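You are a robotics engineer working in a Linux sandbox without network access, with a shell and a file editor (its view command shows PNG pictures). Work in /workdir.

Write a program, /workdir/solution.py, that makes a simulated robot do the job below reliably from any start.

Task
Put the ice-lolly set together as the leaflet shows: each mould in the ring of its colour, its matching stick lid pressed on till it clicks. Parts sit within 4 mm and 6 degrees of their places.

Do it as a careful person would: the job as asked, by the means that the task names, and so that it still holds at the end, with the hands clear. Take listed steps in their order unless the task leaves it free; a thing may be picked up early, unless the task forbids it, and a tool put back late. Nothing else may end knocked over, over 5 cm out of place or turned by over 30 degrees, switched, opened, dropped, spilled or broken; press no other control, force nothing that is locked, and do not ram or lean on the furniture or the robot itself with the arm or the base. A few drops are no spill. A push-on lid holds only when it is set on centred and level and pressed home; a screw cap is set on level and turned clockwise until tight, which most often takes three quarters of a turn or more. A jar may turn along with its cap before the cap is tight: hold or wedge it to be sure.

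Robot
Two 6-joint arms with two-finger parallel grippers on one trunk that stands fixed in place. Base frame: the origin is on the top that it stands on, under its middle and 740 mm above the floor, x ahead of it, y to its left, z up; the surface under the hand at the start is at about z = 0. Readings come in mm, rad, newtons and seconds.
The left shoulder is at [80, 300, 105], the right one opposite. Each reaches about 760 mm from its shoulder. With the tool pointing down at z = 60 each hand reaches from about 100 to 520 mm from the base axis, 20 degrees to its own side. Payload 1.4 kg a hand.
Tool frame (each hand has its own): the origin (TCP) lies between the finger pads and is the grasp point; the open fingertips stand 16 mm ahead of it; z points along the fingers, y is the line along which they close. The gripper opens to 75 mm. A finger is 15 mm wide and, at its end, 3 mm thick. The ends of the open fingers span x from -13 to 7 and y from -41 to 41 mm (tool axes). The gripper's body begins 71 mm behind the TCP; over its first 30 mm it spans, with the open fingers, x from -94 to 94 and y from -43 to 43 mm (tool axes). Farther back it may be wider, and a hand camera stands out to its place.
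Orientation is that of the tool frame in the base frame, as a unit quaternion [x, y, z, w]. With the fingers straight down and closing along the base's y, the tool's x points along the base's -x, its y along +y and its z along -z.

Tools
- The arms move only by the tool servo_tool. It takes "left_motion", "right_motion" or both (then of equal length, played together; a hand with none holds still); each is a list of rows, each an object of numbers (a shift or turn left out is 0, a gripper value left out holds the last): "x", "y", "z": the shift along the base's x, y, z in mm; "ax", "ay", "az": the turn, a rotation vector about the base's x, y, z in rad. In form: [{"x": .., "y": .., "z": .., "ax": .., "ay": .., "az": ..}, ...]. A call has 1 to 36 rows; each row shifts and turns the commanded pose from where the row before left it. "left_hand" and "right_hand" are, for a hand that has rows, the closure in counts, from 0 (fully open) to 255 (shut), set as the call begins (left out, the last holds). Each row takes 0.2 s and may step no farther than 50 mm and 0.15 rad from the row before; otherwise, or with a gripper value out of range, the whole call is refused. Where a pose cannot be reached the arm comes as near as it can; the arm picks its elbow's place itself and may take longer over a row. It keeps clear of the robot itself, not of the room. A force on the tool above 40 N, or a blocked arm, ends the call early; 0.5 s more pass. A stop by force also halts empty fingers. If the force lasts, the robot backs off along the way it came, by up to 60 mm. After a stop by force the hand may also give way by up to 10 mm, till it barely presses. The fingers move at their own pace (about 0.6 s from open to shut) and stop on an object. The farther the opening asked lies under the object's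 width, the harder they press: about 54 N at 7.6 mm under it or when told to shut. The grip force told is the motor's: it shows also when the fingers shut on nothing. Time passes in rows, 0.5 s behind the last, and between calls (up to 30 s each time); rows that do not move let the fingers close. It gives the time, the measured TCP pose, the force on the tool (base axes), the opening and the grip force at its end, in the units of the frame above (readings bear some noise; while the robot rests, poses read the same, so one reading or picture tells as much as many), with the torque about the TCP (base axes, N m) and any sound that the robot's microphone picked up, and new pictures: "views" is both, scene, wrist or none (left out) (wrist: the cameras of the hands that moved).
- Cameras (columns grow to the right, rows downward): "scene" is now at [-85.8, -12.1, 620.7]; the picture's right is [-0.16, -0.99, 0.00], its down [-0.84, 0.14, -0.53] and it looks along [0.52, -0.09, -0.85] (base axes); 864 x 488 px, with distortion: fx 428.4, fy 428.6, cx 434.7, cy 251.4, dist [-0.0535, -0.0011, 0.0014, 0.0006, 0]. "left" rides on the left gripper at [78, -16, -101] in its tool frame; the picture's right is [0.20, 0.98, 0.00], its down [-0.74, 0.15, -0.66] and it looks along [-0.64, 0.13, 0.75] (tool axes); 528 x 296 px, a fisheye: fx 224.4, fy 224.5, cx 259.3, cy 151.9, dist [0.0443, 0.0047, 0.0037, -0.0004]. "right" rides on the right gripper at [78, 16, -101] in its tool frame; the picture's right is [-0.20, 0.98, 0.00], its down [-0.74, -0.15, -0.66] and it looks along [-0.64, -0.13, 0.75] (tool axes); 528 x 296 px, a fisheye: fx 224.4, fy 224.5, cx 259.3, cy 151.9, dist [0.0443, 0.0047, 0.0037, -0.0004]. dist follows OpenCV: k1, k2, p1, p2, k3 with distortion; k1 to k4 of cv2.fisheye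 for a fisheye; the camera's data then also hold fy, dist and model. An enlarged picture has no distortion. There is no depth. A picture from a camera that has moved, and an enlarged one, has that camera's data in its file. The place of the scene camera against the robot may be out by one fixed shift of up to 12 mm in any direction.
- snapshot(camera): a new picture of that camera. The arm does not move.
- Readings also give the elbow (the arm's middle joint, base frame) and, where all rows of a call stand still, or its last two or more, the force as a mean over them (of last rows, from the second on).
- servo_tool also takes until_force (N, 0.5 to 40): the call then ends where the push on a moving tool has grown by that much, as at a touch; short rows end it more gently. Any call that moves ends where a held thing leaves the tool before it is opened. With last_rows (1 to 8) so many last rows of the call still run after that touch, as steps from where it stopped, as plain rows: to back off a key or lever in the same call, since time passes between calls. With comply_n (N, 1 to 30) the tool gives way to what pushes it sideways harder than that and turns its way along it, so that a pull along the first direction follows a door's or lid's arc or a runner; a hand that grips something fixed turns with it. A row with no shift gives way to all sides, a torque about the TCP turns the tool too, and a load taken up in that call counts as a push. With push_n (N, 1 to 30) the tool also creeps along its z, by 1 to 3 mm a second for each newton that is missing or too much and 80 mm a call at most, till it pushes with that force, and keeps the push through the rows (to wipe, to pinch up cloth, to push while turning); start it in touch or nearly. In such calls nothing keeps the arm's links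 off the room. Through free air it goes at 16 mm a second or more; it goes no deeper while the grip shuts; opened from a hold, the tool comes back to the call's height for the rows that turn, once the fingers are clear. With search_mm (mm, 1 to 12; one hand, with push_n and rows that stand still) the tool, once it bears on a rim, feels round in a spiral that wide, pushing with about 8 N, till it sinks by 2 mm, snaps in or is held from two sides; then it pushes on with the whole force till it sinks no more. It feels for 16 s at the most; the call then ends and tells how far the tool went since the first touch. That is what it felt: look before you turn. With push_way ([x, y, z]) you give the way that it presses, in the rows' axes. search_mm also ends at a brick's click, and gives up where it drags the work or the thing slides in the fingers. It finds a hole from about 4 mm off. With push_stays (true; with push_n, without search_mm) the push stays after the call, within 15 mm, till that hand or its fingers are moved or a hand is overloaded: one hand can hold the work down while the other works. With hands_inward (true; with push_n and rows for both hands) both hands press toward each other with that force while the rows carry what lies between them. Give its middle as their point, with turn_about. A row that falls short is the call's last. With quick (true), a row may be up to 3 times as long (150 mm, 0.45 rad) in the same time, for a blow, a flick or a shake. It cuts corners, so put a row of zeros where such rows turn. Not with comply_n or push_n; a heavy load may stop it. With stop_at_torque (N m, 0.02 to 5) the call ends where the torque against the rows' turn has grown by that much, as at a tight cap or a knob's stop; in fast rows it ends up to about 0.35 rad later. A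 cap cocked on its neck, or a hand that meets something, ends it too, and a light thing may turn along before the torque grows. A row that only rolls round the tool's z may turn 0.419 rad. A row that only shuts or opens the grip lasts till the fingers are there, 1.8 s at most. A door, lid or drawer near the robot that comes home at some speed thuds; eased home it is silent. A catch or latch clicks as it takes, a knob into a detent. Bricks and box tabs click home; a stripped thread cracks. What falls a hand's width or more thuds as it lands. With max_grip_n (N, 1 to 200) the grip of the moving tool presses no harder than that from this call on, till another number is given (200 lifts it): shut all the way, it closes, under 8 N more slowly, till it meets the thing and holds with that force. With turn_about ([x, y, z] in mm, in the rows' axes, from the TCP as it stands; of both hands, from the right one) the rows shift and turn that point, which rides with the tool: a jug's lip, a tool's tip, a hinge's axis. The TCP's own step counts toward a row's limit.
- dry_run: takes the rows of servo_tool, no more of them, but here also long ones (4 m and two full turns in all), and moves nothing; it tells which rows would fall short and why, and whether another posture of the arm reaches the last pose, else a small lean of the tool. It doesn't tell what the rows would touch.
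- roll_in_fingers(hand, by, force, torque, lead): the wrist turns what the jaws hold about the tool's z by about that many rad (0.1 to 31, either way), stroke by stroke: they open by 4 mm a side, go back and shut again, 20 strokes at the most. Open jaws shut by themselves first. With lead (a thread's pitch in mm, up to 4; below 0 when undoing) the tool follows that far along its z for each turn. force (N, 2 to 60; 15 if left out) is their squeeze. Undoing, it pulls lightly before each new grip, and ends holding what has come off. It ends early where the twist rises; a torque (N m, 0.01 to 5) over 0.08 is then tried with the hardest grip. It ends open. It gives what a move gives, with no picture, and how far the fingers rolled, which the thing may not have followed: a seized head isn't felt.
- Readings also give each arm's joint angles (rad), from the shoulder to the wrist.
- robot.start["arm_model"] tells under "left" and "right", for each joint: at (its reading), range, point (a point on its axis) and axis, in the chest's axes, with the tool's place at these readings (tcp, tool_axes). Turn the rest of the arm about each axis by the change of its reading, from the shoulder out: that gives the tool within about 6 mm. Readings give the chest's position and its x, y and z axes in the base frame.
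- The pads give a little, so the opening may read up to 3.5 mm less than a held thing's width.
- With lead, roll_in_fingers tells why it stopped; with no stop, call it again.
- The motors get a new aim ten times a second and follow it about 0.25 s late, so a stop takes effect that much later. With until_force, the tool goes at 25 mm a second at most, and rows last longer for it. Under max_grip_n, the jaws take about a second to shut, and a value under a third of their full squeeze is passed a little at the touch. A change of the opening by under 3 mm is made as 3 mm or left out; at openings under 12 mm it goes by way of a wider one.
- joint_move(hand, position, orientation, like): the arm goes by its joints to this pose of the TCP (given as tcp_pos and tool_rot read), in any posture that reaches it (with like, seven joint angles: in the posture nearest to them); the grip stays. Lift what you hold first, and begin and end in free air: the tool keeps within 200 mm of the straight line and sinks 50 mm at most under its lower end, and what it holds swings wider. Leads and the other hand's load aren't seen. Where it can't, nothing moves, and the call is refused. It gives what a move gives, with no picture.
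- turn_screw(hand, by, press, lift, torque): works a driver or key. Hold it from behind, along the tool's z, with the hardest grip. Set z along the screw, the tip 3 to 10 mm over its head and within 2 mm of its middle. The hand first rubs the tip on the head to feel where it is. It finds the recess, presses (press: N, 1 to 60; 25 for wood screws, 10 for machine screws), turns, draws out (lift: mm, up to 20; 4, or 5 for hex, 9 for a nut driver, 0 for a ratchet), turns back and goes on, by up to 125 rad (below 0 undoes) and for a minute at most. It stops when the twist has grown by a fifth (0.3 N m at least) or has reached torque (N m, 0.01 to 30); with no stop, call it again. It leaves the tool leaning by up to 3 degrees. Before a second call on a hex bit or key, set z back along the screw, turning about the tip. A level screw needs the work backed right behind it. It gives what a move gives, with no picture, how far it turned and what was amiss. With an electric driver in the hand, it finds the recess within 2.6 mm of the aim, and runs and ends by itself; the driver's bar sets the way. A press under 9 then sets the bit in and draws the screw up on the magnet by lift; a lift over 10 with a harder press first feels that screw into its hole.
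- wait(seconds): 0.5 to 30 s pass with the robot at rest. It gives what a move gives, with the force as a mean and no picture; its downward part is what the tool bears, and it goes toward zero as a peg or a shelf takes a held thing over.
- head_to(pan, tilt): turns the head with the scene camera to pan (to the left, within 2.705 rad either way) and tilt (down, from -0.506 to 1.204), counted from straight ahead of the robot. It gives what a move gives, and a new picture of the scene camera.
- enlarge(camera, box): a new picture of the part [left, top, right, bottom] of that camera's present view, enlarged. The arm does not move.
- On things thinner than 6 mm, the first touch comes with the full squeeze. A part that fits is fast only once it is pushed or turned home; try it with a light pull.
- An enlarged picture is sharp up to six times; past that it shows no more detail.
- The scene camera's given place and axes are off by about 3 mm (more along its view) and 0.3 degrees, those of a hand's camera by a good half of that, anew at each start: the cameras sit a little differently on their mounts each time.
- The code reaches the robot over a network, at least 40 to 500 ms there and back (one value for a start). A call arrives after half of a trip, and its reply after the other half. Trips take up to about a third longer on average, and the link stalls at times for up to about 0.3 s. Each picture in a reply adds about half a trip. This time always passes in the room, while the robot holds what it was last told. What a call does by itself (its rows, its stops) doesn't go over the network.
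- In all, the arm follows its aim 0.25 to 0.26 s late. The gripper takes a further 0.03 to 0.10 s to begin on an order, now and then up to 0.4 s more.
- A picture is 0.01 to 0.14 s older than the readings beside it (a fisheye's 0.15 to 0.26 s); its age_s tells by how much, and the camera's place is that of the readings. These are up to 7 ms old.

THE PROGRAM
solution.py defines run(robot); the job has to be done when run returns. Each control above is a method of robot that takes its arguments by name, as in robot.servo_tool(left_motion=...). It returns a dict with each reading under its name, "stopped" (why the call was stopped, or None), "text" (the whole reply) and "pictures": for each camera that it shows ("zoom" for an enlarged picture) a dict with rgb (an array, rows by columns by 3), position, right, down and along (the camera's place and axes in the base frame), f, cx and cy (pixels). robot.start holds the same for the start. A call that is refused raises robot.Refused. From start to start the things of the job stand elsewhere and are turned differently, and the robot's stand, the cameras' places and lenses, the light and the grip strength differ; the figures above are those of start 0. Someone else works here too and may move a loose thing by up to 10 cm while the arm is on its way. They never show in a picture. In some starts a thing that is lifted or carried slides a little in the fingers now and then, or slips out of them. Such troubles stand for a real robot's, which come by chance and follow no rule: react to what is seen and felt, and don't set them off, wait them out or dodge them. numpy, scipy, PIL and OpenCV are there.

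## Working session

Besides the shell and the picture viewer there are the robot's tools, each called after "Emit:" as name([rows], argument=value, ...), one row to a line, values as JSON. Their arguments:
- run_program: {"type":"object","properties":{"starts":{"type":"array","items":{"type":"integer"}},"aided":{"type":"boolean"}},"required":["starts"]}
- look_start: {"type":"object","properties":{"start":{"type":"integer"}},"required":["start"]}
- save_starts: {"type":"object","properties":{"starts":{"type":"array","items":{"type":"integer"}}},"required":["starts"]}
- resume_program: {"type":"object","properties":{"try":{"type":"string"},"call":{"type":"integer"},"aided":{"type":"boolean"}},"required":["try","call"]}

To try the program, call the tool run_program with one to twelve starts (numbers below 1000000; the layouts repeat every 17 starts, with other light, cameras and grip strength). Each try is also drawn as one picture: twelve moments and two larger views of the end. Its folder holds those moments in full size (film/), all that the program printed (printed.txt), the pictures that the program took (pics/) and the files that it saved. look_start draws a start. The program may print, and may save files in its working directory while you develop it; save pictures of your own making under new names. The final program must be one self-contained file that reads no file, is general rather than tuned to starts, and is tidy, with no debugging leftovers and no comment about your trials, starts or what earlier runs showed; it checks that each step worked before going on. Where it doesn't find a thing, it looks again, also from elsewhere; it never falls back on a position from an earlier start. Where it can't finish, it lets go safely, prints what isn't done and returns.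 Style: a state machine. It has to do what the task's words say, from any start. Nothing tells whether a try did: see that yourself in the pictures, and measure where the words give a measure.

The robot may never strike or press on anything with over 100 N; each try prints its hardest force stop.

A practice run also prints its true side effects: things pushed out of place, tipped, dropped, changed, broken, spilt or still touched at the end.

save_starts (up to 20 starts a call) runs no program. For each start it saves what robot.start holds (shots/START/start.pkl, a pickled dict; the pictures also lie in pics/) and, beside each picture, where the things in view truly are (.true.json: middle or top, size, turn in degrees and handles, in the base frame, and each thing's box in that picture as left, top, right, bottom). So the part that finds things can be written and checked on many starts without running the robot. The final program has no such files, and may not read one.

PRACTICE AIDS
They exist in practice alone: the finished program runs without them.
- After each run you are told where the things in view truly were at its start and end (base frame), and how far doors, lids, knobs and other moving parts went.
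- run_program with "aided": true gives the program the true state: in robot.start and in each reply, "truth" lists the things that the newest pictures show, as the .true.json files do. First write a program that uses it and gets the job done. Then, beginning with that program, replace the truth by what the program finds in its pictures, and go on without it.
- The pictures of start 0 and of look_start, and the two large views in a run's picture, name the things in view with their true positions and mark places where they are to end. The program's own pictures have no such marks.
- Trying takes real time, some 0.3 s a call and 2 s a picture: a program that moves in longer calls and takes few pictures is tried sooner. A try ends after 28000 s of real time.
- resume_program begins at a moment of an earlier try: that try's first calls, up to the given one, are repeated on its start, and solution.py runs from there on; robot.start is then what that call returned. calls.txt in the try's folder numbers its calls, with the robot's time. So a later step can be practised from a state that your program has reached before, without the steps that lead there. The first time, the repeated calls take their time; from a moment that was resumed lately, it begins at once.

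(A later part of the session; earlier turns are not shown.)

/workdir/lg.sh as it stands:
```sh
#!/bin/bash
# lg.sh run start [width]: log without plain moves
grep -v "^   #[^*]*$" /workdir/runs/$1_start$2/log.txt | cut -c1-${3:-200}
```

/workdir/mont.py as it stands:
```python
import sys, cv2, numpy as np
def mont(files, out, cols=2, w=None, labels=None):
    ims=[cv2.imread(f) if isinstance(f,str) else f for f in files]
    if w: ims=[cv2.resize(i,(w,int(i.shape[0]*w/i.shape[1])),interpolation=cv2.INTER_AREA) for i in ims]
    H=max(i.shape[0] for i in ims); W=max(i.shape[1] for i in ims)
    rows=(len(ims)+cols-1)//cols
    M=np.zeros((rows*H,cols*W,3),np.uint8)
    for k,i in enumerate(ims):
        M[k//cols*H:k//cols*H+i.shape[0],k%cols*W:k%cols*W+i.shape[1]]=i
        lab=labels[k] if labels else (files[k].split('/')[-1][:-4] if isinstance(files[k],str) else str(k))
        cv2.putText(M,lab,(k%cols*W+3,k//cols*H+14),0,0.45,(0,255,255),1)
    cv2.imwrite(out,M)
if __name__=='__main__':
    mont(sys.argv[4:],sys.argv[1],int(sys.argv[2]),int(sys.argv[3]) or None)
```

```bash
cd /workdir && cat src/p6_planning.py
```

```text
# ---------------------------------------------------------------------------
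# Planning ways through free space
# ---------------------------------------------------------------------------

RANDOM = np.random.default_rng(0)
NOTHING = np.zeros((0, 3))
PARK = np.array([0.0, -0.7, 1.9, -0.6, 0.0, 0.0])


def shortest_way(nodes, free):
    """The nodes on the shortest free way from the first joint vector to the second, or None."""
    lengths = norm((nodes[:, None] - nodes) * (400, 450, 350, 220, 170, 100)) + 20
    checked = set()
    for _ in range(200):
        before = dijkstra(lengths, indices=1, return_predecessors=True)[1]
        if before[0] < 0:
            break
        way = [0]
        while way[-1] != 1:
            way.append(before[way[-1]])
        for a, b in zip(way, way[1:]):
            if (a, b) not in checked and not free(np.linspace(nodes[a], nodes[b], 3 + int(lengths[a, b] / 12))).all():
                lengths[a, b] = lengths[b, a] = 0
                break
            checked.add((a, b))
        else:
            return nodes[way[1:]]
    return None


class Space:
    """What one arm has to keep clear of."""

    def __init__(self, arm, members):
        self.arm, self.members, self.obstacles = arm, members, Obstacles(members)

    def plus(self, members):
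        return Space(self.arm, self.members + members)

    def own_gaps(self, frames, points):
        return np.minimum(UPPER_LINK.distance(apply(inv(frames[1]), points)),
                          PEDESTAL.distance(apply(inv(frames[0]), points)))

    def gaps(self, q, opening, enough):
        """The least gap round the arm at each joint vector."""
        centres, radii, frames = self.arm.spheres(q, opening)
        own = self.own_gaps(frames, centres[:, len(LINKS):]) - radii[len(LINKS):]
        return np.minimum(self.obstacles.clearance(centres, radii, enough), own.min(-1))

    def load_gaps(self, q, load, enough):
        """The least gap round the points that the hand carries."""
        if len(load) == 0:
            return np.full(len(q), float(enough))
        frames = self.arm.frames(q)
        points = apply(frames[-1], load)
        return np.minimum(self.obstacles.clearance(points, 0.0, enough), self.own_gaps(frames, points).min(-1))

    def travel(self, goal, load=NOTHING, margin=25.0):
        """Corners of a way to a joint vector. Near both ends it may be as tight as the ends are."""
        arm = self.arm
        ends = np.array([arm.target, goal])
        probes = np.array([(0, 0, 0), (90, 0, -110), (-90, 0, -70)])

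        def gaps(q):
            return np.minimum(self.gaps(q, arm.opening, margin), self.load_gaps(q, load, margin))

        end_gaps, end_points = gaps(ends), apply(arm.tool(ends), probes)
        end_gaps, least_room = np.minimum(end_gaps, 0.8 * end_gaps), min(0.0, arm.solve(arm.tool(ends))[1].min())

        def free(q):
            tools = arm.tool(q)
            away = norm(apply(tools, probes)[:, None] - end_points).min(-1)
            needed = np.minimum(share * margin, (end_gaps + 0.15 * share ** 2 * away).min(-1)) - 0.5
            return (gaps(q) >= needed) & (arm.solve(tools)[1] > least_room - 1e-6)

        def inside(q):
            return np.clip(q, JOINT_LOW + 0.04, JOINT_HIGH - 0.04)

        lifted = [inside(arm.solve(shifted(arm.tool(ends), height * EZ))[0]) for height in (30, 65, 110, 170)]
        raised = np.vstack([ends, *lifted, *(inside(ends - (0, turn, 0, 0, 0, 0)) for turn in (0.15, 0.4))])
        for share, spread in ((1.0, 0.0), (1.0, 0.25), (0.7, 0.12), (0.7, 0.5), (0.45, 0.12), (0.45, 0.35)):
            a, b = raised[RANDOM.integers(len(raised), size=(2, 160))]
            nodes = inside(a + RANDOM.uniform(0, 1, a.shape) ** 2 * (b - a) + RANDOM.normal(0, spread, a.shape))
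            way = shortest_way(np.vstack([raised, nodes[free(nodes)][:35]]) if spread else raised, free)
            if way is not None:
                return way
        raise Trouble(f"the {arm.hand} arm finds no free way")

    def lookouts(self, points, margin):
        """Free postures, and how large (1 at 200 mm, 0 if not at all) each point shows to the hand's camera."""
        arm = self.arm
        q = RANDOM.uniform((-1.4, -0.8, 0.8, -0.3, -1.1, -1.9), (1.4, 1.2, 2.5, 1.45, 1.1, 1.9), (40000, 6))
        tools = arm.tool(q)
        keep = (tools[:, 2, 3] > 60) & (tools[:, 2, 3] < 330) & (tools[:, 2, 2] < -0.2)
        q, cameras = q[keep], arm.camera(q[keep])
        x, y, z = np.moveaxis(apply(inv(cameras), points), -1, 0)
        beside_gripper = y < -0.1 * z
        seen = (np.abs(x) < 1.2 * z) & (y > -0.68 * z) & beside_gripper & (z > 140) & (z < 400)
        size = seen * 200 / np.maximum(norm(np.stack([x, y, z], -1)), 170)
        keep = np.argsort(-size.sum(1))[:900]
        keep = keep[(self.gaps(q[keep], OPEN, margin) >= margin) & (arm.solve(arm.tool(q[keep]))[1] > 0.05)]
        q, size, eyes = q[keep], size[keep], cameras[keep, :3, 3]
        rows, columns = np.nonzero(size)
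        line = points[columns, None] + unit(eyes[rows] - points[columns])[:, None] * np.arange(10, 140, 6.0)[:, None]
        size[rows, columns] *= self.obstacles.clearance(line, 0.0, 3.0) >= 3
        return q, size


# ---------------------------------------------------------------------------
# Planning how to take a part and how to put it down
# ---------------------------------------------------------------------------

# Where a part may be held: height along its axis, width, and how much less sure that hold is.
HOLDS = {"mould": ((-7, 42, 0.0), (-36, 36, 0.3)),
         "lid": ((16, 16, 0.0), (22, 16, 0.0), (28, 16, 0.2), (0, 43, 1.5), (-28, 8, 0.5)),
         "plate": ((20, 8, 0.0), (23, 8, 0.2))}
SPARE_OPENING = 14.0
SIDES = spin(2, np.arange(24) * np.pi / 12)


class Grips:
    """Tool poses in a part's frame, with the part's width there and the risk of each."""

    def __init__(self, poses, widths, risks):
        self.poses, self.widths, self.risks = np.array(poses), np.array(widths, float), np.array(risks, float)
        self.lean = np.arctan2(-self.poses[:, 2, 0], -self.poses[:, 2, 2])


def all_grips(arm, kind):
    """The grips at which the gripper touches the part only with its pads. A lean above 0 has the camera low."""
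    part = Thing(kind, HERE)
    flips, depths = ((0.0,), (0, 5, 9)) if part.shape else ((0.0, np.pi), (0,))
    leans = rad(np.arange(-157.5, 160, 7.5 if kind != "mould" else 15) - (7.5 if kind == "mould" else 0))
    rows = [(spin(2, flip) @ pose(height * EZ) @ spin(1, np.pi - lean) @ pose(-depth * EZ), width, risk + (depth / 13) ** 2)
            for (height, width, risk), flip, depth, lean in product(HOLDS[kind], flips, depths, leans)]
    poses, widths, risks = (np.array(column) for column in zip(*rows))
    body = Obstacles(part.placed())
    gaps = [body.clearance(apply(poses, arm.gripper_points(widths + spare)), arm.gripper[:, 3], 5.0) for spare in (4, SPARE_OPENING)]
    keep = np.minimum(*gaps) > 1.6
    return Grips(poses[keep], widths[keep], risks[keep])


def seating_risks(kind, grips):
    """How much each grip adds to the risk of seating the part."""
    risks = ((grips.lean - rad(30)) / rad(55 if kind == "lid" else 80)) ** 2
    return np.where((grips.widths == 16) | (kind != "lid"), risks, np.inf)


class Stance:
    """A tool pose on a part, with the corners of the ways out of it for the empty and the loaded hand."""

    def __init__(self, arm, part_T, tool, width, empty, loaded):
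        self.arm, self.part_T, self.tool, self.width, self.empty, self.loaded = arm, part_T, tool, width, empty, loaded
        self.opening = width + SPARE_OPENING


class Place:
    """A part at one pose, with the risk of every grip from every side for one arm."""

    def __init__(self, space, part, T, grips, wanted=True):
        self.space, self.part, self.T, self.grips, self.stances = space, part, T, grips, {}
        arm = space.arm
        self.tools = T @ (SIDES if part.shape else SIDES[:1]) @ grips.poses[:, None]
        self.risks = np.full(self.tools.shape[:2], np.inf)
        low = apply(self.tools, arm.gripper[[-1, -8, -10, -17, -19], :3])[..., 2].min(-1)
        grip, side = np.nonzero((low > 18) & np.reshape(wanted, (-1, 1)))
        q, room = arm.solve(self.tools[grip, side])
        grip, side, q, room = (column[room > 0.03] for column in (grip, side, q, room))
        if len(q):
            gap = space.gaps(q, grips.widths[grip] + SPARE_OPENING, 15.0)
            self.risks[grip, side] = np.where(gap > 0.5, (3.5 / (gap + 1.0001)) ** 2 + (0.07 / room) ** 2, np.inf)

    def stance(self, grip):
        """The best side for a grip if it has ways out; if not, that side is struck off."""
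        side = self.risks[grip].argmin()
        if (grip, side) not in self.stances:
            tool, width = self.tools[grip, side], self.grips.widths[grip]
            empty = way_out(self.space.plus(self.part.placed(self.T)), tool, width + SPARE_OPENING, NOTHING, False)
            upright = self.T[2, 2] > 0.93
            loaded = empty and way_out(self.space, tool, width, apply(inv(tool) @ self.T, self.part.skin()), upright)
            self.stances[grip, side] = loaded and Stance(self.space.arm, self.T, tool, width, empty, loaded)
        if not self.stances[grip, side]:
            self.risks[grip, side] = np.inf
        return self.stances[grip, side]


def way_out(space, tool, opening, load, upright):
    """Shifts of the tool that lead into free space and are nowhere much tighter than the start."""
    back = -tool[:3, 2]
    turns = np.arctan2(back[1], back[0]) + np.array([0, 1, -1, 2, -2, 3, -3, 4]) * np.pi / 4
    level = np.c_[np.cos(turns), np.sin(turns), 0 * turns]
    if upright:
        ways = [[height * EZ] for height in (34, 50, 66, 82, 98)]
    elif len(load):
        ways = [[30 * EZ], [8 * EZ, 8 * EZ + 40 * back], [55 * EZ], [16 * EZ]]
        ways += [[3 * EZ, 3 * EZ + d * way, 18 * EZ + d * way] for d in (25, 55, 90) for way in level]
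    else:
        ways = [[d * unit(back + up * EZ)] for d in (55, 75, 40) for up in (0, 1, 100)]
        ways += [[d * back, d * back + 35 * EZ] for d in (20, 45)]
        ways += [[d * way, d * way + 25 * back] for d in (30, 60) for way in level]
    for way in ways:
        shifts = np.vstack([dots(a, b, 7.0) for a, b in zip([0 * EZ] + way, way)])
        q, room = space.arm.solve(shifted(np.tile(tool, (len(shifts), 1, 1)), shifts))
        if room.min() > 0.02:
            gaps = space.gaps(q, opening, 15.0)
            if gaps.min() > min(0.7 * gaps[0], 4.0) and gaps[-1] >= (8 if len(load) else 14):
                gaps = space.load_gaps(q, load, 15.0)
                may_be_in_hole = upright and way[-1][2] < 60 and np.ptp(load, axis=0).max() < 150
                if (upright or gaps.min() > min(gaps[0], 0.0) - 0.7) and gaps[-1] > (12.5 if may_be_in_hole else 6):
                    return way
    return None


class Move:
    """One carry of a part: where it is taken and where it is put."""

    def __init__(self, risk, take, put):
        self.risk, self.take, self.put = risk, take, put


def best_move(starts, ends, extra, limit):
    """The least risky carry between two places, each given for both arms."""
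    for _ in range(60):
        totals = [start.risks.min(1) + end.risks.min(1) + start.grips.risks + extra(start.grips) for start, end in zip(starts, ends)]
        k = int(np.argmin([total.min() for total in totals]))
        grip = totals[k].argmin()
        if not totals[k][grip] < limit:
            break
        take = starts[k].stance(grip)
        put = take and ends[k].stance(grip)
        if put:
            return Move(totals[k][grip], take, put)
    return None


RESTS = {"mould": [resting_pose("mould", 0, 0)] * 3 + [resting_pose("mould", 86.3, 0)], "plate": [pose(6 * EZ)],
         "lid": [resting_pose("lid", 71, 0), resting_pose("lid", 112.4, 0)]}


def free_spots(part, things, keep_off, eye):
    """Poses on the table or a board, well clear of everything and in sight of the scene camera."""
    faces = [thing.placed()[0] for thing in things if thing.kind in ("table", "mould rack", "lid rack")]
    others = Obstacles([member for member in members_of(things, part) + keep_off
                        if all(member[1] is not face for _, face, _ in faces)])
    skin, rests = part.skin(14.0), RESTS[part.kind]
    for x, y, yaw in RANDOM.uniform((130, -640, 0), (560, 520, 2 * np.pi), (6000, 3)):
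        T = flat_pose(x, y, 0, yaw) @ rests[RANDOM.integers(len(rests))]
        table, *boards = [np.max(np.abs(apply(inv(F) @ T, skin) - face.middle)[:, :2] - face.half[:2], 1)
                          for _, face, F in faces]
        if table.max() < -60 and all(beyond.max() < -10 or beyond.min() > 10 for beyond in boards):
            T = shifted(T, BOARD_TOP * any(beyond.max() < 0 for beyond in boards) * EZ)
            sight_line = part.middle(T) + np.outer(np.arange(30, 200, 8.0), unit(eye - part.middle(T)))
            if (others.clearance(apply(T, skin), 0.0, 25.0) >= (25 if part.shape else 12)
                    and others.clearance(sight_line, 0.0, 12.0) >= 12):
                yield T


GOOD_RISK, REGRIP_RISK, DEAD_END_RISK, WORST_RISK = 2.5, 1.2, 9.0, 16.0


class Planner:
    """Chooses the next carry of a part, given everything on the table."""

    def __init__(self, arms, things):
        self.arms, self.things = arms, things
        self.grips = {(arm, kind): all_grips(arm, kind) for arm in arms for kind in HOLDS}
        self.eye = None
        self.failed = []

    def space(self, arm, *without):
        other_arm = [member for other in self.arms if other is not arm for member in other.members()]
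        return Space(arm, members_of(self.things, *without) + other_arm)

    def places(self, part, T, also=(), wanted=(True, True)):
        places = [Place(self.space(arm, part).plus(list(also)), part, T, self.grips[arm, part.kind], some)
                  for arm, some in zip(self.arms, wanted)]
        for place, tool in product(places, self.failed):
            place.risks += 2.0 * (norm(place.tools[..., :3, :] @ (0, 0, -60, 1) - apply(tool, -60 * EZ)) < 25)
        return places

    def to_seat(self, part, seat):
        """The carry to the seat or, if that is much safer, to a spot from which the seat is easily reached."""
        starts, ends = self.places(part, part.T), self.places(part, seat)
        direct = best_move(starts, ends, lambda grips: seating_risks(part.kind, grips), WORST_RISK)
        if direct and direct.risk < GOOD_RISK:
            return direct
        return self.aside(part, seat, [], direct.risk - REGRIP_RISK if direct else WORST_RISK) or direct

    def aside(self, part, seat, keep_off, limit=WORST_RISK):
        """The carry to a free spot for which the risk of this and the following carry is least."""
        starts, ends = self.places(part, part.T), self.places(part, seat)
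        if not best_move(starts, starts, lambda grips: 0.0, 2 * limit):
            return None
        wanted = [np.isfinite(np.minimum(a.risks.min(1), b.risks.min(1))) for a, b in zip(starts, ends)]
        best = None
        for count, T in enumerate(free_spots(part, self.things, keep_off, self.eye)):
            if count > (200 if limit > DEAD_END_RISK or not best else 70 if limit > GOOD_RISK else 0):
                break
            spots = self.places(part, T, keep_off, wanted)
            second = best_move(spots, ends, lambda grips: seating_risks(part.kind, grips), min(limit, DEAD_END_RISK))
            onward = second.risk if second else DEAD_END_RISK
            first = onward < limit and best_move(starts, spots, lambda grips: 0.0, limit - onward)
            if first:
                best, limit = first, first.risk + onward
        return best

    def pick_risk(self, part, also=()):
        places = self.places(part, part.T, also)
        move = best_move(places, places, lambda grips: 0.0, WORST_RISK)
        return move.risk if move else np.inf

    def stance_for(self, arm, part, hold, width, T, limit):
        """How the arm can put down at a pose a part that it holds in that way."""
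        places = [Place(self.space(arm, part), part, T, Grips([inv(hold)], [width], [0.0]))]
        move = best_move(places, places, lambda grips: 0.0, 2 * limit)
        return move and move.put
```

```bash
cd /workdir && ./lg.sh 021 3 220 | head -120
```

```text
> begin  call 0
> calibrate  call 12
  fit1 learn left doubt 32 miss 10.0 marks +5 q [ 0.3 -0.8  2.3  1.   0.5 -1.1] err [ 0.3 -0.1 -0.2 -0.8  1.7 -2.7] [-1.3  2.5  0.3]
  fit2 learn left doubt 19 miss 5.8 marks +4 q [-0.9 -0.7  2.1  1.3 -0.6 -1.4] err [ 1.  -0.1  0.  -0.8  2.8 -2.5] [-2.   4.8 -0.7]
  fit3 learn left doubt 12 miss 2.1 marks +3 q [-0.7 -0.3  1.9  1.3 -0.3  1.1] err [ 0.9 -0.1  0.1 -0.8  2.8 -2.5] [-2.4  5.2 -0.6]
  fit4 learn left doubt 7 miss 2.1 marks +3 q [-0.5  0.2  1.5  1.1 -0.4 -0.2] err [ 0.6  0.   0.  -0.9  2.8 -2.9] [-2.6  6.7 -0.4]
  fit5 learn left doubt 7 miss 0.4 marks +4 q [ 0.3 -0.4  1.9  1.4  0.8  1.8] err [ 0.6  0.  -0.  -0.9  2.7 -2.9] [-2.8  6.7 -0.6]
  fit6 learn right doubt 32 miss 21.6 marks +7 q [-0.3 -0.3  1.9  1.2  0.1  1.2] err [-0.2  0.5  0.3  1.7 -2.1  3.8] [ 5.4  1.  -0.5]
  fit7 learn right doubt 32 miss 7.6 marks +8 q [ 0.4 -0.2  1.9  1.3  0.4 -1.2] err [-0.5  0.2  0.5  2.8 -2.5  4.1] [12.2 -3.7 -1. ]
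  fit8 learn right doubt 19 miss 1.5 marks +6 q [0.7 0.1 1.8 1.4 0.5 1.5] err [-0.5  0.1  0.5  2.9 -2.3  4.1] [13.  -3.  -1.4]
  fit9 learn right doubt 12 miss 4.0 marks +7 q [-1.1 -0.1  2.   1.4 -0.4  0.1] err [-0.8 -0.1 -0.2  3.6 -2.8  3.7] [14.2 -3.9 -4.8]
  fit10 learn right doubt 7 miss 0.8 marks +8 q [-0.2 -0.8  2.2  1.1 -0.2 -1.4] err [-0.7 -0.1 -0.2  3.7 -2.8  3.8] [14.4 -4.2 -5.5]
> check  call 34
> choose  call 36
  PLAN plate [ 204.4 -302.7   13.4] t0 right w8.0 lean 23 at [ 0.  0. 20.] to SEAT t0 ways [[0, -21, 51]] [[0, 0, 34]] [[0, 0, 34]] [[-21, 4, 51]] cpu 0.3
> reach plate call 36
  fit11 learn right doubt 7 miss 2.5 marks +9 q [-0.3 -0.5  2.3  1.4 -0.3 -2. ] err [-1.  -0.2 -0.6  4.  -2.9  3.4] [14.9 -3.4 -7.7]
  fit12 reach plate at [ 203.5 -302.1   13.5] t0.7 moved [-0.9  0.6  0.1] 0.8d n=768 share=0.81 | vs truth [-0.5  0.9 -0.5] t0
> grasp plate call 41
   #42 t127.4 r glide 7  off [-5.7 -9.9 24.9] 2.0d F [0.1, -0.3, 4.6] gap 21.7 ** stopped in row 7 (right hand): the force on the tool passed its limit at 52 N (the readings are from after the stop); the commanded pose i
!! grasp Trouble('the right arm was stopped: stopped in row 7 (right hand): the force on the tool passed its limit at 52 N (the readings are from after the stop); the commanded pose is now the measured one')
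PRINT grasp: the right arm was stopped: stopped in row 7 (right hand): the force on the tool passed its limit at 52 N (the readings are from after the stop); the commanded pose is now the measured one
> recover plate call 42
   #43 t128.9 r set_fingers 4 {'max_grip_n': 200, 'right_hand': 180} off [-1.  -0.2  1.4] 0.4d F [-0.1, 0.7, -1.8] gap 21.7 ** None ['stops so far: 1, the hardest at 52 N']
   #44 t130.4 r glide 4  off [-1.2 -2.4 -0.2] 0.8d F [-0.4, 0.3, -0.3] gap 21.7 ** None ['stops so far: 1, the hardest at 52 N']
> survey  call 44
   #45 t138.3 r sweep 36  off [ 1.5 -0.1 -1.3] 1.4d F [-0.7, 1.1, -0.6] gap 21.7 ** None ['stops so far: 1, the hardest at 52 N']
   #46 t139.3 r sweep 1  off [ 1.1  0.  -1. ] 1.3d F [0.3, -0.2, -0.3] gap 21.7 ** None ['stops so far: 1, the hardest at 52 N']
> choose  call 55
> inspect plate call 55
   #56 t151.4 r sweep 33  off [ 1.1 -0.3  3.7] 1.1d F [0.3, 0.2, 0.8] gap 21.7 ** None ['stops so far: 1, the hardest at 52 N']
  fit13 learn right doubt 7 miss inf marks +1 q [ 0.1 -0.2  2.   1.4 -0.1 -0. ] err [-1.  -0.3 -0.6  4.  -2.9  3.5] [14.9 -3.5 -7.8]
> choose  call 58
  PLAN plate [ 202.8 -301.    13.8] t1 right w8.0 lean 0 at [ 0.  0. 23.] to SEAT t0 ways [[1, 0, 55]] [[0, 0, 34]] [[0, 0, 34]] [[0, 0, 40]] cpu 0.0
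> reach plate call 58
   #59 t153.8 r set_fingers 4 {'max_grip_n': 200, 'right_hand': 180} off [ 1.1 -0.3  3.5] 1.0d F [-0.1, -0.6, 1.0] gap 21.7 ** None ['stops so far: 1, the hardest at 52 N']
   #60 t158.5 r sweep 20  off [-3.5  1.4  3.3] 1.2d F [-0.3, 0.4, 0.3] gap 21.7 ** None ['stops so far: 1, the hardest at 52 N']
  fit14 learn right doubt 7 miss 2.8 marks +9 q [ 0.3 -0.5  2.3  1.3  0.  -1.3] err [-1.  -0.2 -0.5  3.9 -2.9  3.5] [14.5 -3.4 -6.8]
  fit15 reach plate at [ 204.3 -302.2   13.9] t0.5 moved [ 1.6 -1.2  0. ] 0.3d n=705 share=0.75 | vs truth [ 0.3  0.8 -0.1] t0
> grasp plate call 62
   #63 t162.0 r glide 7  off [-8.2 -0.2 20.1] 1.9d F [-0.7, 1.3, 5.5] gap 21.7 ** stopped in row 7 (right hand): the force on the tool passed its limit at 61 N (the readings are from after the stop); the commanded pose i
!! grasp Trouble('the right arm was stopped: stopped in row 7 (right hand): the force on the tool passed its limit at 61 N (the readings are from after the stop); the commanded pose is now the measured one')
PRINT grasp: the right arm was stopped: stopped in row 7 (right hand): the force on the tool passed its limit at 61 N (the readings are from after the stop); the commanded pose is now the measured one
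> recover plate call 63
   #64 t163.5 r set_fingers 4 {'max_grip_n': 200, 'right_hand': 180} off [-1.   0.   1.5] 0.5d F [0.0, -0.5, -1.7] gap 21.7 ** None ['stops so far: 2, the hardest at 61 N']
   #65 t165.0 r glide 4  off [-0.6  1.5  1. ] 0.9d F [-1.0, -0.5, -1.5] gap 21.7 ** None ['stops so far: 2, the hardest at 61 N']
> survey  call 65
   #66 t172.9 r sweep 36  off [-0.4 -1.9 -0.6] 1.2d F [-0.1, -0.3, -0.8] gap 21.7 ** None ['stops so far: 2, the hardest at 61 N']
> choose  call 75
> inspect plate call 75
   #76 t185.7 r sweep 36  off [-0.2 -0.8  2.8] 1.5d F [0.1, 0.2, 0.4] gap 21.7 ** None ['stops so far: 2, the hardest at 61 N']
  fit16 learn right doubt 7 miss inf marks +1 q [-0.5 -0.7  2.2  1.4 -0.   1.8] err [-1.1 -0.2 -0.5  3.9 -2.9  3.5] [14.5 -3.4 -7. ]
> choose  call 78
  PLAN plate [ 204.9 -303.1   13.6] t0 right w8.0 lean -30 at [ 0.  0. 20.] to SEAT t0 ways [[0, -28, 48]] [[0, 0, 34]] [[0, 0, 34]] [[-27, 5, 48]] cpu 0.9
> reach plate call 78
   #79 t188.8 r set_fingers 4 {'max_grip_n': 200, 'right_hand': 180} off [-0.2 -0.8  2.8] 1.5d F [0.5, -0.4, 1.4] gap 21.7 ** None ['stops so far: 2, the hardest at 61 N']
   #80 t192.6 r sweep 15  off [-3.2  0.7  3.3] 0.8d F [0.2, -0.1, 0.1] gap 21.7 ** None ['stops so far: 2, the hardest at 61 N']
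  fit17 learn right doubt 7 miss 0.6 marks +8 q [-0.8 -0.1  2.3  1.3 -0.3  0.6] err [-1.1 -0.3 -0.5  4.  -2.9  3.5] [14.6 -3.3 -7.2]
  fit18 reach plate at [ 204.7 -303.1   13.8] t0.6 moved [-0.2 -0.1  0.2] 0.3d n=659 share=0.73 | vs truth [ 0.7 -0.1 -0.2] t0
> grasp plate call 82
   #83 t195.6 r glide 7  off [-8.  18.3 20.7] 7.3d F [-2.1, -4.3, 15.8] gap 21.7 ** None ['stops so far: 2, the hardest at 61 N']
   #84 t196.7 r settle 2  off [-6.9 19.5 20.3] 7.7d F [-0.9, -0.5, 19.0] gap 21.7 ** None ['stops so far: 2, the hardest at 61 N']
   #85 t197.8 r settle 2  off [-6.7 21.9 20.1] 8.0d F [-1.6, -7.8, 26.2] gap 21.7 ** None ['stops so far: 2, the hardest at 61 N']
   #86 t198.9 r settle 2  off [-5.8 23.8 20.4] 8.2d F [-3.4, -6.5, 24.3] gap 21.7 ** None ['stops so far: 2, the hardest at 61 N']
   #87 t200.6 r set_fingers 4 {'max_grip_n': 200, 'right_hand': 255} off [-1.9 23.8 19.8] 8.7d F [1.5, -2.6, 20.9] gap 0.0 ** None ['stops so far: 2, the hardest at 61 N']
!! grasp Trouble('the fingers closed to 0.0 mm on the plate')
PRINT grasp: the fingers closed to 0.0 mm on the plate
> recover plate call 87
   #88 t202.5 r set_fingers 4 {'max_grip_n': 200, 'right_hand': 180} off [-7.9 26.2 20.9] 9.3d F [-1.8, -2.8, 20.6] gap 21.7 ** None ['stops so far: 2, the hardest at 61 N']
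   #89 t204.4 r glide 6  off [ 4.  -9.2 -9.8] 3.9d F [-0.8, 0.9, 0.2] gap 22.0 ** None ['stops so far: 2, the hardest at 61 N']
> survey  call 89
   #90 t212.3 r sweep 36  off [ 1.8  2.5 -1.1] 1.7d F [0.9, -0.1, 1.0] gap 22.0 ** None ['stops so far: 2, the hardest at 61 N']
   #91 t214.1 r sweep 5  off [ 2.7  0.6 -0.3] 1.5d F [0.2, -1.2, -0.7] gap 22.0 ** None ['stops so far: 2, the hardest at 61 N']
  fit19 NOT CONFIRMED plate [ 204.7 -303.1   13.8] t1 unsure 
> choose  call 100
  PLAN plate [ 214.7 -311.3   13.5] t0 right w8.0 lean -38 at [ 0.  0. 20.] to SEAT t0 ways [[-1, -33, 44]] [[0, 0, 34]] [[0, 0, 34]] [[-33, 6, 44]] cpu 0.9
> reach plate call 100
   #101 t220.9 r set_fingers 4 {'max_grip_n': 200, 'right_hand': 180} off [2.  0.6 0.5] 1.4d F [0.4, 0.4, 0.0] gap 22.0 ** None ['stops so far: 2, the hardest at 61 N']
   #102 t228.9 r sweep 36  off [-1.4 -2.3  1.5] 1.5d F [-0.4, 0.6, 0.5] gap 22.0 ** None ['stops so far: 2, the hardest at 61 N']
   #103 t230.6 r sweep 5  off [-4.8  0.6  4. ] 0.4d F [-0.2, -0.3, 0.3] gap 22.0 ** None ['stops so far: 2, the hardest at 61 N']
  fit20 learn right doubt 7 miss 1.3 marks +8 q [-0.9  0.1  2.2  1.3 -0.3  0.5] err [-1.  -0.3 -0.3  3.8 -2.9  3.5] [14.6 -3.2 -6.4]
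  fit21 reach plate at [ 215.  -311.9   13.7] t0.6 moved [ 0.3 -0.6  0.2] 0.8d n=643 share=0.75 | vs truth [ 1.   0.1 -0.3] t0
> grasp plate call 105
   #106 t233.7 r glide 7  off [-7.8 15.7 20.9] 6.2d F [-1.5, -4.5, 11.8] gap 22.0 ** None ['stops so far: 2, the hardest at 61 N']
   #107 t234.8 r settle 2  off [-6.1 17.9 20.3] 6.8d F [-3.7, -3.8, 18.3] gap 21.7 ** None ['stops so far: 2, the hardest at 61 N']
   #108 t235.9 r settle 2  off [-5.7 17.7 20.2] 7.3d F [-2.5, -3.0, 17.9] gap 21.7 ** None ['stops so far: 2, the hardest at 61 N']
   #109 t237.0 r settle 2  off [-6.  18.  20.5] 7.5d F [-1.7, -4.8, 17.6] gap 21.7 ** None ['stops so far: 2, the hardest at 61 N']
   #110 t238.7 r set_fingers 4 {'max_grip_n': 200, 'right_hand': 255} off [-1.2 17.6 20.1] 7.8d F [-0.2, -2.3, 15.6] gap 0.0 ** None ['stops so far: 2, the hardest at 61 N']
!! grasp Trouble('the fingers closed to 0.0 mm on the plate')
PRINT grasp: the fingers closed to 0.0 mm on the plate
> recover plate call 110
   #111 t240.4 r set_fingers 4 {'max_grip_n': 200, 'right_hand': 180} off [-6.4 18.8 20.9] 8.3d F [0.6, -1.0, 15.4] gap 22.0 ** None ['stops so far: 2, the hardest at 61 N']
   #112 t242.4 r glide 6  off [  1.5 -10.6 -11.8] 4.3d F [0.8, 1.2, 0.2] gap 22.0 ** None ['stops so far: 2, the hardest at 61 N']
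> survey  call 112
   #113 t250.4 r sweep 36  off [ 0.5  2.8 -1.2] 1.7d F [-0.2, -0.7, 0.5] gap 22.0 ** None ['stops so far: 2, the hardest at 61 N']
   #114 t252.3 r sweep 6  off [1.  1.6 0.6] 1.4d F [0.0, -1.2, -0.4] gap 22.0 ** None ['stops so far: 2, the hardest at 61 N']
  fit22 NOT CONFIRMED plate [ 215.  -311.9   13.7] t1 unsure 
> choose  call 123
  PLAN plate [ 224.1 -331.4   13.8] t0 right w8.0 lean 23 at [ 0. -0. 20.] to SEAT t0 ways [[-1, -11, 54]] [[0, 0, 66]] [[0, 0, 34]] [[-21, 4, 51]] cpu 0.0
> reach plate call 123
   #124 t258.7 r set_fingers 4 {'max_grip_n': 200, 'right_hand': 180} off [1.  1.6 0.6] 1.4d F [0.3, -0.2, -0.3] gap 22.0 ** None ['stops so far: 2, the hardest at 61 N']
   #125 t266.6 r sweep 36  off [-3.2 -1.1  2. ] 1.1d F [-0.3, 0.6, -0.6] gap 22.0 ** None ['stops so far: 2, the hardest at 61 N']
   #126 t267.5 r sweep 1  off [-3.2 -1.1  2. ] 1.1d F [0.1, 0.4, -0.4] gap 22.0 ** None ['stops so far: 2, the hardest at 61 N']
  fit23 learn right doubt 7 miss 1.2 marks +9 q [-0.4 -0.4  2.3  1.4 -0.3 -2. ] err [-1.1 -0.3 -0.3  3.8 -2.9  3.4] [14.6 -3.2 -6.6]
  fit24 reach plate at [ 223.3 -331.    13. ] t0.6 moved [-0.8  0.4 -0.7] 0.6d n=725 share=0.82 | vs truth [-0.7  1.  -1. ] t0
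> grasp plate call 128
   #129 t271.1 r glide 7  off [-8.9 -3.1 25.2] 1.9d F [-1.6, -1.2, 6.0] gap 22.0 ** stopped in row 7 (right hand): the force on the tool passed its limit at 68 N (the readings are from after the stop); the commanded pose
!! grasp Trouble('the right arm was stopped: stopped in row 7 (right hand): the force on the tool passed its limit at 68 N (the readings are from after the stop); the commanded pose is now the measured one')
PRINT grasp: the right arm was stopped: stopped in row 7 (right hand): the force on the tool passed its limit at 68 N (the readings are from after the stop); the commanded pose is now the measured one
> recover plate call 129
   #130 t272.6 r set_fingers 4 {'max_grip_n': 200, 'right_hand': 180} off [-1.5  0.2  1.3] 0.4d F [-0.3, -0.3, -0.7] gap 22.0 ** None ['stops so far: 3, the hardest at 68 N']
   #131 t274.1 r glide 4  off [-2.1 -2.3 -0.2] 0.6d F [-0.2, -0.1, -1.0] gap 22.0 ** None ['stops so far: 3, the hardest at 68 N']
> survey  call 131
   #132 t282.0 r sweep 36  off [-0.2  0.8  0.9] 1.4d F [-0.3, -0.6, 0.4] gap 22.0 ** None ['stops so far: 3, the hardest at 68 N']
   #133 t282.9 r sweep 1  off [-0.2  0.8  0.9] 1.4d F [0.3, 0.0, -0.9] gap 22.0 ** None ['stops so far: 3, the hardest at 68 N']
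> choose  call 142
> inspect plate call 142
   #143 t294.8 r sweep 31  off [-1.4  1.7  2.2] 1.3d F [0.3, 0.2, -0.6] gap 22.0 ** None ['stops so far: 3, the hardest at 68 N']
  fit25 learn right doubt 7 miss inf marks +0 q [ 1.1 -0.5  2.3  1.3  0.5  1. ] err [-1.1 -0.3 -0.3  3.8 -2.9  3.4] [14.6 -3.2 -6.6]
> choose  call 145
```

```bash
cd /workdir && ./lg.sh 018 3 200 | head -40; grep -n "#4[0-9] " runs/018_start3/log.txt | cut -c1-200; ./lg.sh 021 6 200 | head -40
```

```text
> begin  call 0
> calibrate  call 12
  fit1 learn left doubt 32 miss 10.2 marks +5 q [ 0.3 -0.8  2.3  1.   0.5 -1.1] err [ 0.2 -0.1 -0.1 -0.7  1.7 -2.7] [-1.   2.1  0.3]
  fit2 learn left doubt 19 miss 6.1 marks +5 q [-0.9 -0.7  2.1  1.3 -0.6 -1.5] err [ 0.9 -0.1  0.  -0.8  2.8 -2.5] [-2.   4.4 -0.8]
  fit3 learn left doubt 12 miss 2.0 marks +3 q [-0.7 -0.3  1.9  1.3 -0.3  1.1] err [ 0.8 -0.1  0.1 -0.8  2.8 -2.6] [-2.4  4.9 -0.6]
  fit4 learn left doubt 7 miss 0.5 marks +5 q [ 0.5  0.2  1.5  1.4  0.5 -1.7] err [ 0.8 -0.1  0.1 -0.8  2.8 -2.7] [-2.2  5.3 -0.7]
  fit5 learn left doubt 7 miss 2.8 marks +4 q [ 0.3 -0.4  1.9  1.4  0.8  1.8] err [ 0.8  0.   0.2 -1.   2.7 -2.6] [-2.6  5.3  0.1]
  fit6 learn right doubt 32 miss 21.7 marks +7 q [-0.3 -0.3  2.   1.2  0.1  1.2] err [-0.2  0.5  0.3  1.8 -2.1  3.7] [ 5.   1.3 -0.6]
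  fit7 learn right doubt 32 miss 8.0 marks +8 q [ 0.4 -0.2  1.9  1.3  0.4 -1.2] err [-0.5  0.1  0.5  2.9 -2.4  4.1] [12.4 -3.3 -1.2]
  fit8 learn right doubt 19 miss 1.4 marks +6 q [0.7 0.1 1.8 1.4 0.5 1.5] err [-0.6  0.1  0.5  2.9 -2.2  4.1] [12.6 -2.4 -1.6]
  fit9 learn right doubt 12 miss 5.4 marks +7 q [-1.1 -0.1  2.   1.4 -0.4  0.1] err [-1.  -0.  -0.3  3.8 -2.9  3.6] [14.4 -3.4 -5.6]
  fit10 learn right doubt 8 miss 0.6 marks +8 q [-0.2 -0.8  2.2  1.1 -0.2 -1.4] err [-1.  -0.  -0.3  3.8 -2.9  3.6] [14.5 -3.5 -5.7]
> check  call 36
> choose  call 38
  PLAN plate [ 204.4 -302.7   13.5] t0 right w8.0 lean 23 at [-0.  0. 20.] to SEAT t0 ways [[0, -21, 51]] [[0, 0, 34]] [[0, 0, 34]] [[-21, 4, 51]] cpu 0.0
> reach plate call 38
  fit11 learn right doubt 7 miss 2.2 marks +9 q [-0.3 -0.5  2.3  1.4 -0.3 -2. ] err [-1.2 -0.2 -0.6  4.1 -3.   3.4] [14.9 -3.1 -7.7]
  fit12 reach plate at [ 203.7 -301.8   13.5] t0.7 moved [-0.8  0.9  0. ] 0.9d n=766 share=0.81 | vs truth [-0.3  1.2 -0.5] t0
> grasp plate call 43
  fit13 measure_hold plate at [ 204.  -302.8   46.2] t0.6 moved [-0.4 -1.   0.6] 0.3d n=844 share=0.84 | vs truth [ 0.   0.2 -0.8] t0
> carry plate call 48
  fit14 measure_hold plate at [349.3  -2.9  89.4] t0.9 moved [ 0.5 -0.2 -0.1] 0.2d n=847 share=0.84 | vs truth [1.3 2.1 2.4] t1
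> seat_plate plate call 51
  fit15 seat_plate plate at [347.8  -3.5  78. ] t0.6 moved [-3.3 -2.  -1.7] 0.7d n=709 share=0.65 | vs truth [-1.2 -0.5  1. ] t1
  fit16 seat_plate plate at [351.6   1.2  82.7] t0.6 moved [-4.3 -1.  -1.4] 0.7d n=705 share=0.66 | vs truth [-0.4  0.2  0.7] t0
  fit17 seat_plate plate at [350.4  -1.4  80.8] t0.2 moved [-4.2 -1.3 -1.8] 0.7d n=707 share=0.66 | vs truth [-1.6 -0.4  1.8] t0
  fit18 measure_hold plate at [354.9  -0.3  59.5] t0.8 moved [-0.5  0.2 -0.6] 0.2d n=843 share=0.85 | vs truth [3.9 1.7 2.5] t0
> release plate call 67
> verify plate call 69
  fit19 verify plate at [351.7  -1.8  55.5] t0.1 moved [ 0.7  0.1 -0.5] 0.1d n=871 share=1.00 | vs truth [-0.3  0.2 -0.5] t0
  VERIFIED plate [351.7  -1.8  55.5] t0
> check  call 71
> choose  call 72
  PLAN red mould [175.3 233.9  50.3] t1 right w42.0 lean 45 at [ 0. -0. -7.] to SEAT t0 ways [[-2, -39, 39]] [[0, 0, 34]] [[0, 0, 66]] [[-32, -22, 39]] cpu 0.1
> reach red mould call 72
  fit20 learn right doubt 7 miss 9.1 marks +4 q [ 1.4  0.4  1.5  0.4 -0.1 -0.2] err [-1.1  0.4 -0.2  3.7 -3.   3.5] [15.9 -3.8 -6.3]
  fit21 reach red mould at [177.9 238.3  96. ] t1.6 moved [2.2 4.1 3.2] 0.9d n=209 share=0.97 | vs truth [2.1 3.5 2.6] t0
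> grasp red mould call 76
  fit22 measure_hold red mould at [179.5 238.1 127.3] t1.2 moved [ 0.4 -1.7  1. ] 0.3d n=104 share=0.69 | vs truth [4.  2.3 4.9] t0
> carry red mould call 83
35:   #40 t134.6 r sweep 36  off [ 0.8 -1.8 -0.3] 0.6d F [0.8, 0.1, 1.0] gap 21.7
36:   #41 t135.5 r sweep 1  off [ 0.6 -1.7 -0.3] 0.6d F [-0.3, 0.3, 0.0] gap 21.7
40:   #44 t138.5 r glide 7  off [ 0.7 -1.4 -0.2] 0.9d F [-0.3, 0.8, 1.7] gap 21.7
41:   #45 t139.6 r settle 2  off [ 0.3  0.3 -0.6] 0.3d F [1.3, 0.0, 0.0] gap 21.7
42:   #46 t141.3 r set_fingers 4 {'max_grip_n': 200, 'right_hand': 255} off [ 0.3 -0.2 -0.6] 0.1d F [0.8, 0.5, 0.0] gap 9.5
43:   #47 t143.0 r glide 5  off [ 0.6 -0.  -1.8] 0.2d F [-0.1, -0.6, -1.6] gap 9.5
46:   #49 t152.2 r sweep 36  off [-2.7 -1.3 -0.1] 1.6d F [-0.6, -2.0, -2.1] gap 9.5
> begin  call 0
> calibrate  call 12
  fit1 learn left doubt 32 miss 8.6 marks +5 q [-0.7 -0.3  1.9  1.3 -0.8 -1.4] err [-0.2 -0.1 -0.2 -0.4 -1.6  0.4] [-2.6 -3.4  0.8]
  fit2 learn left doubt 19 miss 2.7 marks +3 q [ 0.1 -0.7  2.1  1.2  0.1 -0.3] err [-0.4 -0.  -0.2 -0.2 -1.9  0.1] [-2.9 -3.8  0.4]
  fit3 learn left doubt 12 miss 2.4 marks +5 q [-0.8  0.1  1.9  1.4 -0.6  1. ] err [-0.3  0.1 -0.2 -0.3 -1.8  0. ] [-3.4 -3.4  0.5]
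  fit4 learn left doubt 7 miss 1.5 marks +5 q [ 0.3 -0.1  1.8  1.1  0.7  1.8] err [-0.4  0.1 -0.3 -0.2 -1.9 -0. ] [-3.6 -2.7  0.1]
  fit5 learn left doubt 7 miss 2.5 marks +3 q [ 0.3  0.1  1.5  1.3  0.2 -1.4] err [-0.5  0.1 -0.6  0.1 -1.8 -0.2] [-3.  -1.1 -1.4]
  fit6 learn right doubt 32 miss 9.0 marks +8 q [ 0.2 -0.4  2.1  0.9  0.5  1.4] err [ 0.  -0.6 -0.3 -1.5 -0.7  1.7] [-7.8  0.9  0.6]
  fit7 learn right doubt 19 miss 2.1 marks +7 q [0.1 0.2 1.4 1.4 0.3 1.1] err [-0.4 -0.4 -0.2 -2.2 -0.8  1.1] [-10.5   3.1   0.1]
  fit8 learn right doubt 12 miss 4.1 marks +8 q [ 1.   0.2  2.2  1.4  1.  -0.9] err [-0.5 -0.5  0.  -2.3 -1.2  1.3] [-9.9  1.2  1.3]
  fit9 learn right doubt 7 miss inf marks +1 q [1.  0.1 2.  1.4 1.1 1.9] err [-0.5 -0.6  0.  -2.3 -1.1  1.3] [-9.9  1.6  1.1]
  fit10 learn right doubt 32 miss 3.5 marks +8 q [-0.7 -0.1  1.9  1.3 -0.5  0.4] err [-0.3 -0.2  0.1 -2.9 -0.9  1.5] [-12.3  -0.4   2.3]
  fit11 learn right doubt 19 miss 1.2 marks +8 q [ 0.4 -0.1  2.   1.1  0.5 -1.7] err [-0.2 -0.2 -0.  -2.6 -0.8  1.6] [-12.4  -1.2   1.3]
  fit12 learn right doubt 12 miss 2.1 marks +5 q [-1.2 -0.7  2.3  1.  -0.5  1.5] err [-0.3 -0.2  0.  -2.5 -0.9  1.5] [-11.2  -0.2   1. ]
> check  call 42
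> choose  call 44
> inspect orange lid call 44
  fit13 learn right doubt 7 miss inf marks +2 q [ 0.5  0.5  1.5  0.8 -0.9 -0.9] err [-0.6  0.  -0.  -2.6 -0.8  1.4] [-10.7   1.    0.9]
  found orange lid [517.4  36.4  24.6] t113
> choose  call 47
  PLAN plate [ 268.7 -387.8   13.6] t0 right w8.0 lean 37 at [-0.  0. 20.] to SEAT t0 ways [[-6, 33, 44]] [[0, 0, 34]] [[0, 0, 34]] [[-30, 14, 44]] cpu 0.2
> reach plate call 47
  fit14 learn right doubt 7 miss 2.1 marks +8 q [ 0.1 -0.3  2.3  1.1  0.6  1.4] err [-0.5  0.  -0.2 -2.4 -0.8  1.4] [-10.3   0.9  -0.2]
  fit15 reach plate at [ 268.1 -388.9   13.5] t0.6 moved [-0.6 -1.  -0.1] 0.8d n=759 share=0.99 | vs truth [-0.9 -0.9 -0.5] t0
> grasp plate call 52
   #54 t167.5 r settle 2  off [ 15.3 -20.1  20.9] 9.1d F [0.1, 0.4, 7.4] gap 21.6 ** stopped in row 2 (right hand): the force on the tool passed its limit at 45 N (the readings are from after the stop
!! grasp Trouble('the right arm was stopped: stopped in row 2 (right hand): the force on the tool passed its limit at 45 N (the readings are from after the stop); the commanded pose is now the measure
PRINT grasp: the right arm was stopped: stopped in row 2 (right hand): the force on the tool passed its limit at 45 N (the readings are from after the stop); the commanded pose is now the measured one
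> recover plate call 54
   #55 t169.0 r set_fingers 4 {'max_grip_n': 200, 'right_hand': 180} off [-1.7  2.1 -4. ] 1.1d F [0.8, 0.0, 0.0] gap 21.6 ** None ['stops so far: 1, the hardest at 45 N']
   #56 t171.1 r glide 7  off [-3.1  1.9 -6.6] 1.8d F [-1.1, -0.5, -0.5] gap 21.6 ** None ['stops so far: 1, the hardest at 45 N']
> survey  call 56
   #57 t178.1 r sweep 31  off [-2.1  3.6 -8.6] 3.0d F [-0.9, 0.3, 0.2] gap 21.6 ** None ['stops so far: 1, the hardest at 45 N']
  fit16 NOT CONFIRMED plate [ 268.1 -388.9   13.5] t1 unsure 
  fit17 NOT CONFIRMED purple lid [ 403.6 -486.3   24.2] t113 (np.float64(1674.0), np.float64(753.0))
  found purple lid [ 415.1 -486.7   24.2] t113
> choose  call 66
  PLAN plate [ 290.8 -430.1   13.6] t0 right w8.0 lean 38 at [ 0. -0. 20.] to SEAT t0 ways [[-6, 33, 44]] [[0, 0, 34]] [[0, 0, 34]] [[0, 0, 55]] cpu 0.0
> reach plate call 66
   #67 t185.2 r set_fingers 4 {'max_grip_n': 200, 'right_hand': 180} off [-2.6  3.1 -7.9] 2.8d F [-0.3, 0.8, -0.6] gap 21.6 ** None ['stops so far: 1, the hardest at 45 N']
```

```bash
cd /workdir && python3 mont.py v/m1.png 3 520 runs/021_start3/fit012.jpg runs/021_start3/fit015.jpg runs/021_start3/fit018.jpg runs/021_start3/fit011.jpg runs/021_start3/fit014.jpg runs/021_start3/fit017.jpg; ls runs/021_start3 | head -30; ls runs/021_start3/film | head -20
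```

```text
calls.txt
film
film.png
fit001.jpg
fit002.jpg
fit003.jpg
fit004.jpg
fit005.jpg
fit006.jpg
fit007.jpg
fit008.jpg
fit009.jpg
fit010.jpg
fit011.jpg
fit012.jpg
fit013.jpg
fit014.jpg
fit015.jpg
fit016.jpg
fit017.jpg
fit018.jpg
fit019.jpg
fit020.jpg
fit021.jpg
fit022.jpg
fit023.jpg
fit024.jpg
fit025.jpg
fit026.jpg
fit027.jpg
00_0s.png
01_16s.png
02_60s.png
03_83s.png
04_106s.png
05_123s.png
06_162s.png
07_196s.png
08_242s.png
09_295s.png
10_380s.png
11_441s.png
```

```bash
cd /workdir && sed -n 28,42p runs/021_start3/log.txt | cut -c1-200; sed -n 40,44p runs/021_start3/calls.txt | cut -c1-900; echo; sed -n 42,46p runs/018_start3/calls.txt | cut -c1-900
```

```text
   #35 t112.5 r sweep 29  off [ 4.1  0.  -2.6] 1.1d F [0.0, -0.1, -1.4] gap 74.9
> choose  call 36
  PLAN plate [ 204.4 -302.7   13.4] t0 right w8.0 lean 23 at [ 0.  0. 20.] to SEAT t0 ways [[0, -21, 51]] [[0, 0, 34]] [[0, 0, 34]] [[-21, 4, 51]] cpu 0.3
> reach plate call 36
   #37 t115.1 r set_fingers 4 {'max_grip_n': 200, 'right_hand': 180} off [ 2.6  0.7 -1.1] 0.6d F [-0.5, -0.1, -0.9] gap 21.7
   #38 t123.0 r sweep 36  off [-0.5 -0.8 -0.4] 0.7d F [0.5, -0.1, 0.3] gap 21.7
   #39 t123.9 r sweep 1  off [-0.5 -0.7 -0.1] 0.6d F [0.5, 0.1, -0.4] gap 21.7
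  fit11 learn right doubt 7 miss 2.5 marks +9 q [-0.3 -0.5  2.3  1.4 -0.3 -2. ] err [-1.  -0.2 -0.6  4.  -2.9  3.4] [14.9 -3.4 -7.7]
   #drift [ 0.8 -0.1 -0.3]
  fit12 reach plate at [ 203.5 -302.1   13.5] t0.7 moved [-0.9  0.6  0.1] 0.8d n=768 share=0.81 | vs truth [-0.5  0.9 -0.5] t0
> grasp plate call 41
   #42 t127.4 r glide 7  off [-5.7 -9.9 24.9] 2.0d F [0.1, -0.3, 4.6] gap 21.7 ** stopped in row 7 (right hand): the force on the tool passed its limit at 52 N (the readings are from after the stop); 
!! grasp Trouble('the right arm was stopped: stopped in row 7 (right hand): the force on the tool passed its limit at 52 N (the readings are from after the stop); the commanded pose is now the measure
PRINT grasp: the right arm was stopped: stopped in row 7 (right hand): the force on the tool passed its limit at 52 N (the readings are from after the stop); the commanded pose is now the measured one
> recover plate call 42
40 124.1 s snapshot
41 124.6 s enlarge
42 127.4 s servo_tool
43 128.9 s servo_tool
44 130.4 s servo_tool

42 135.7 s snapshot
43 136.2 s enlarge
44 138.5 s servo_tool
45 139.6 s servo_tool
46 141.3 s servo_tool
```

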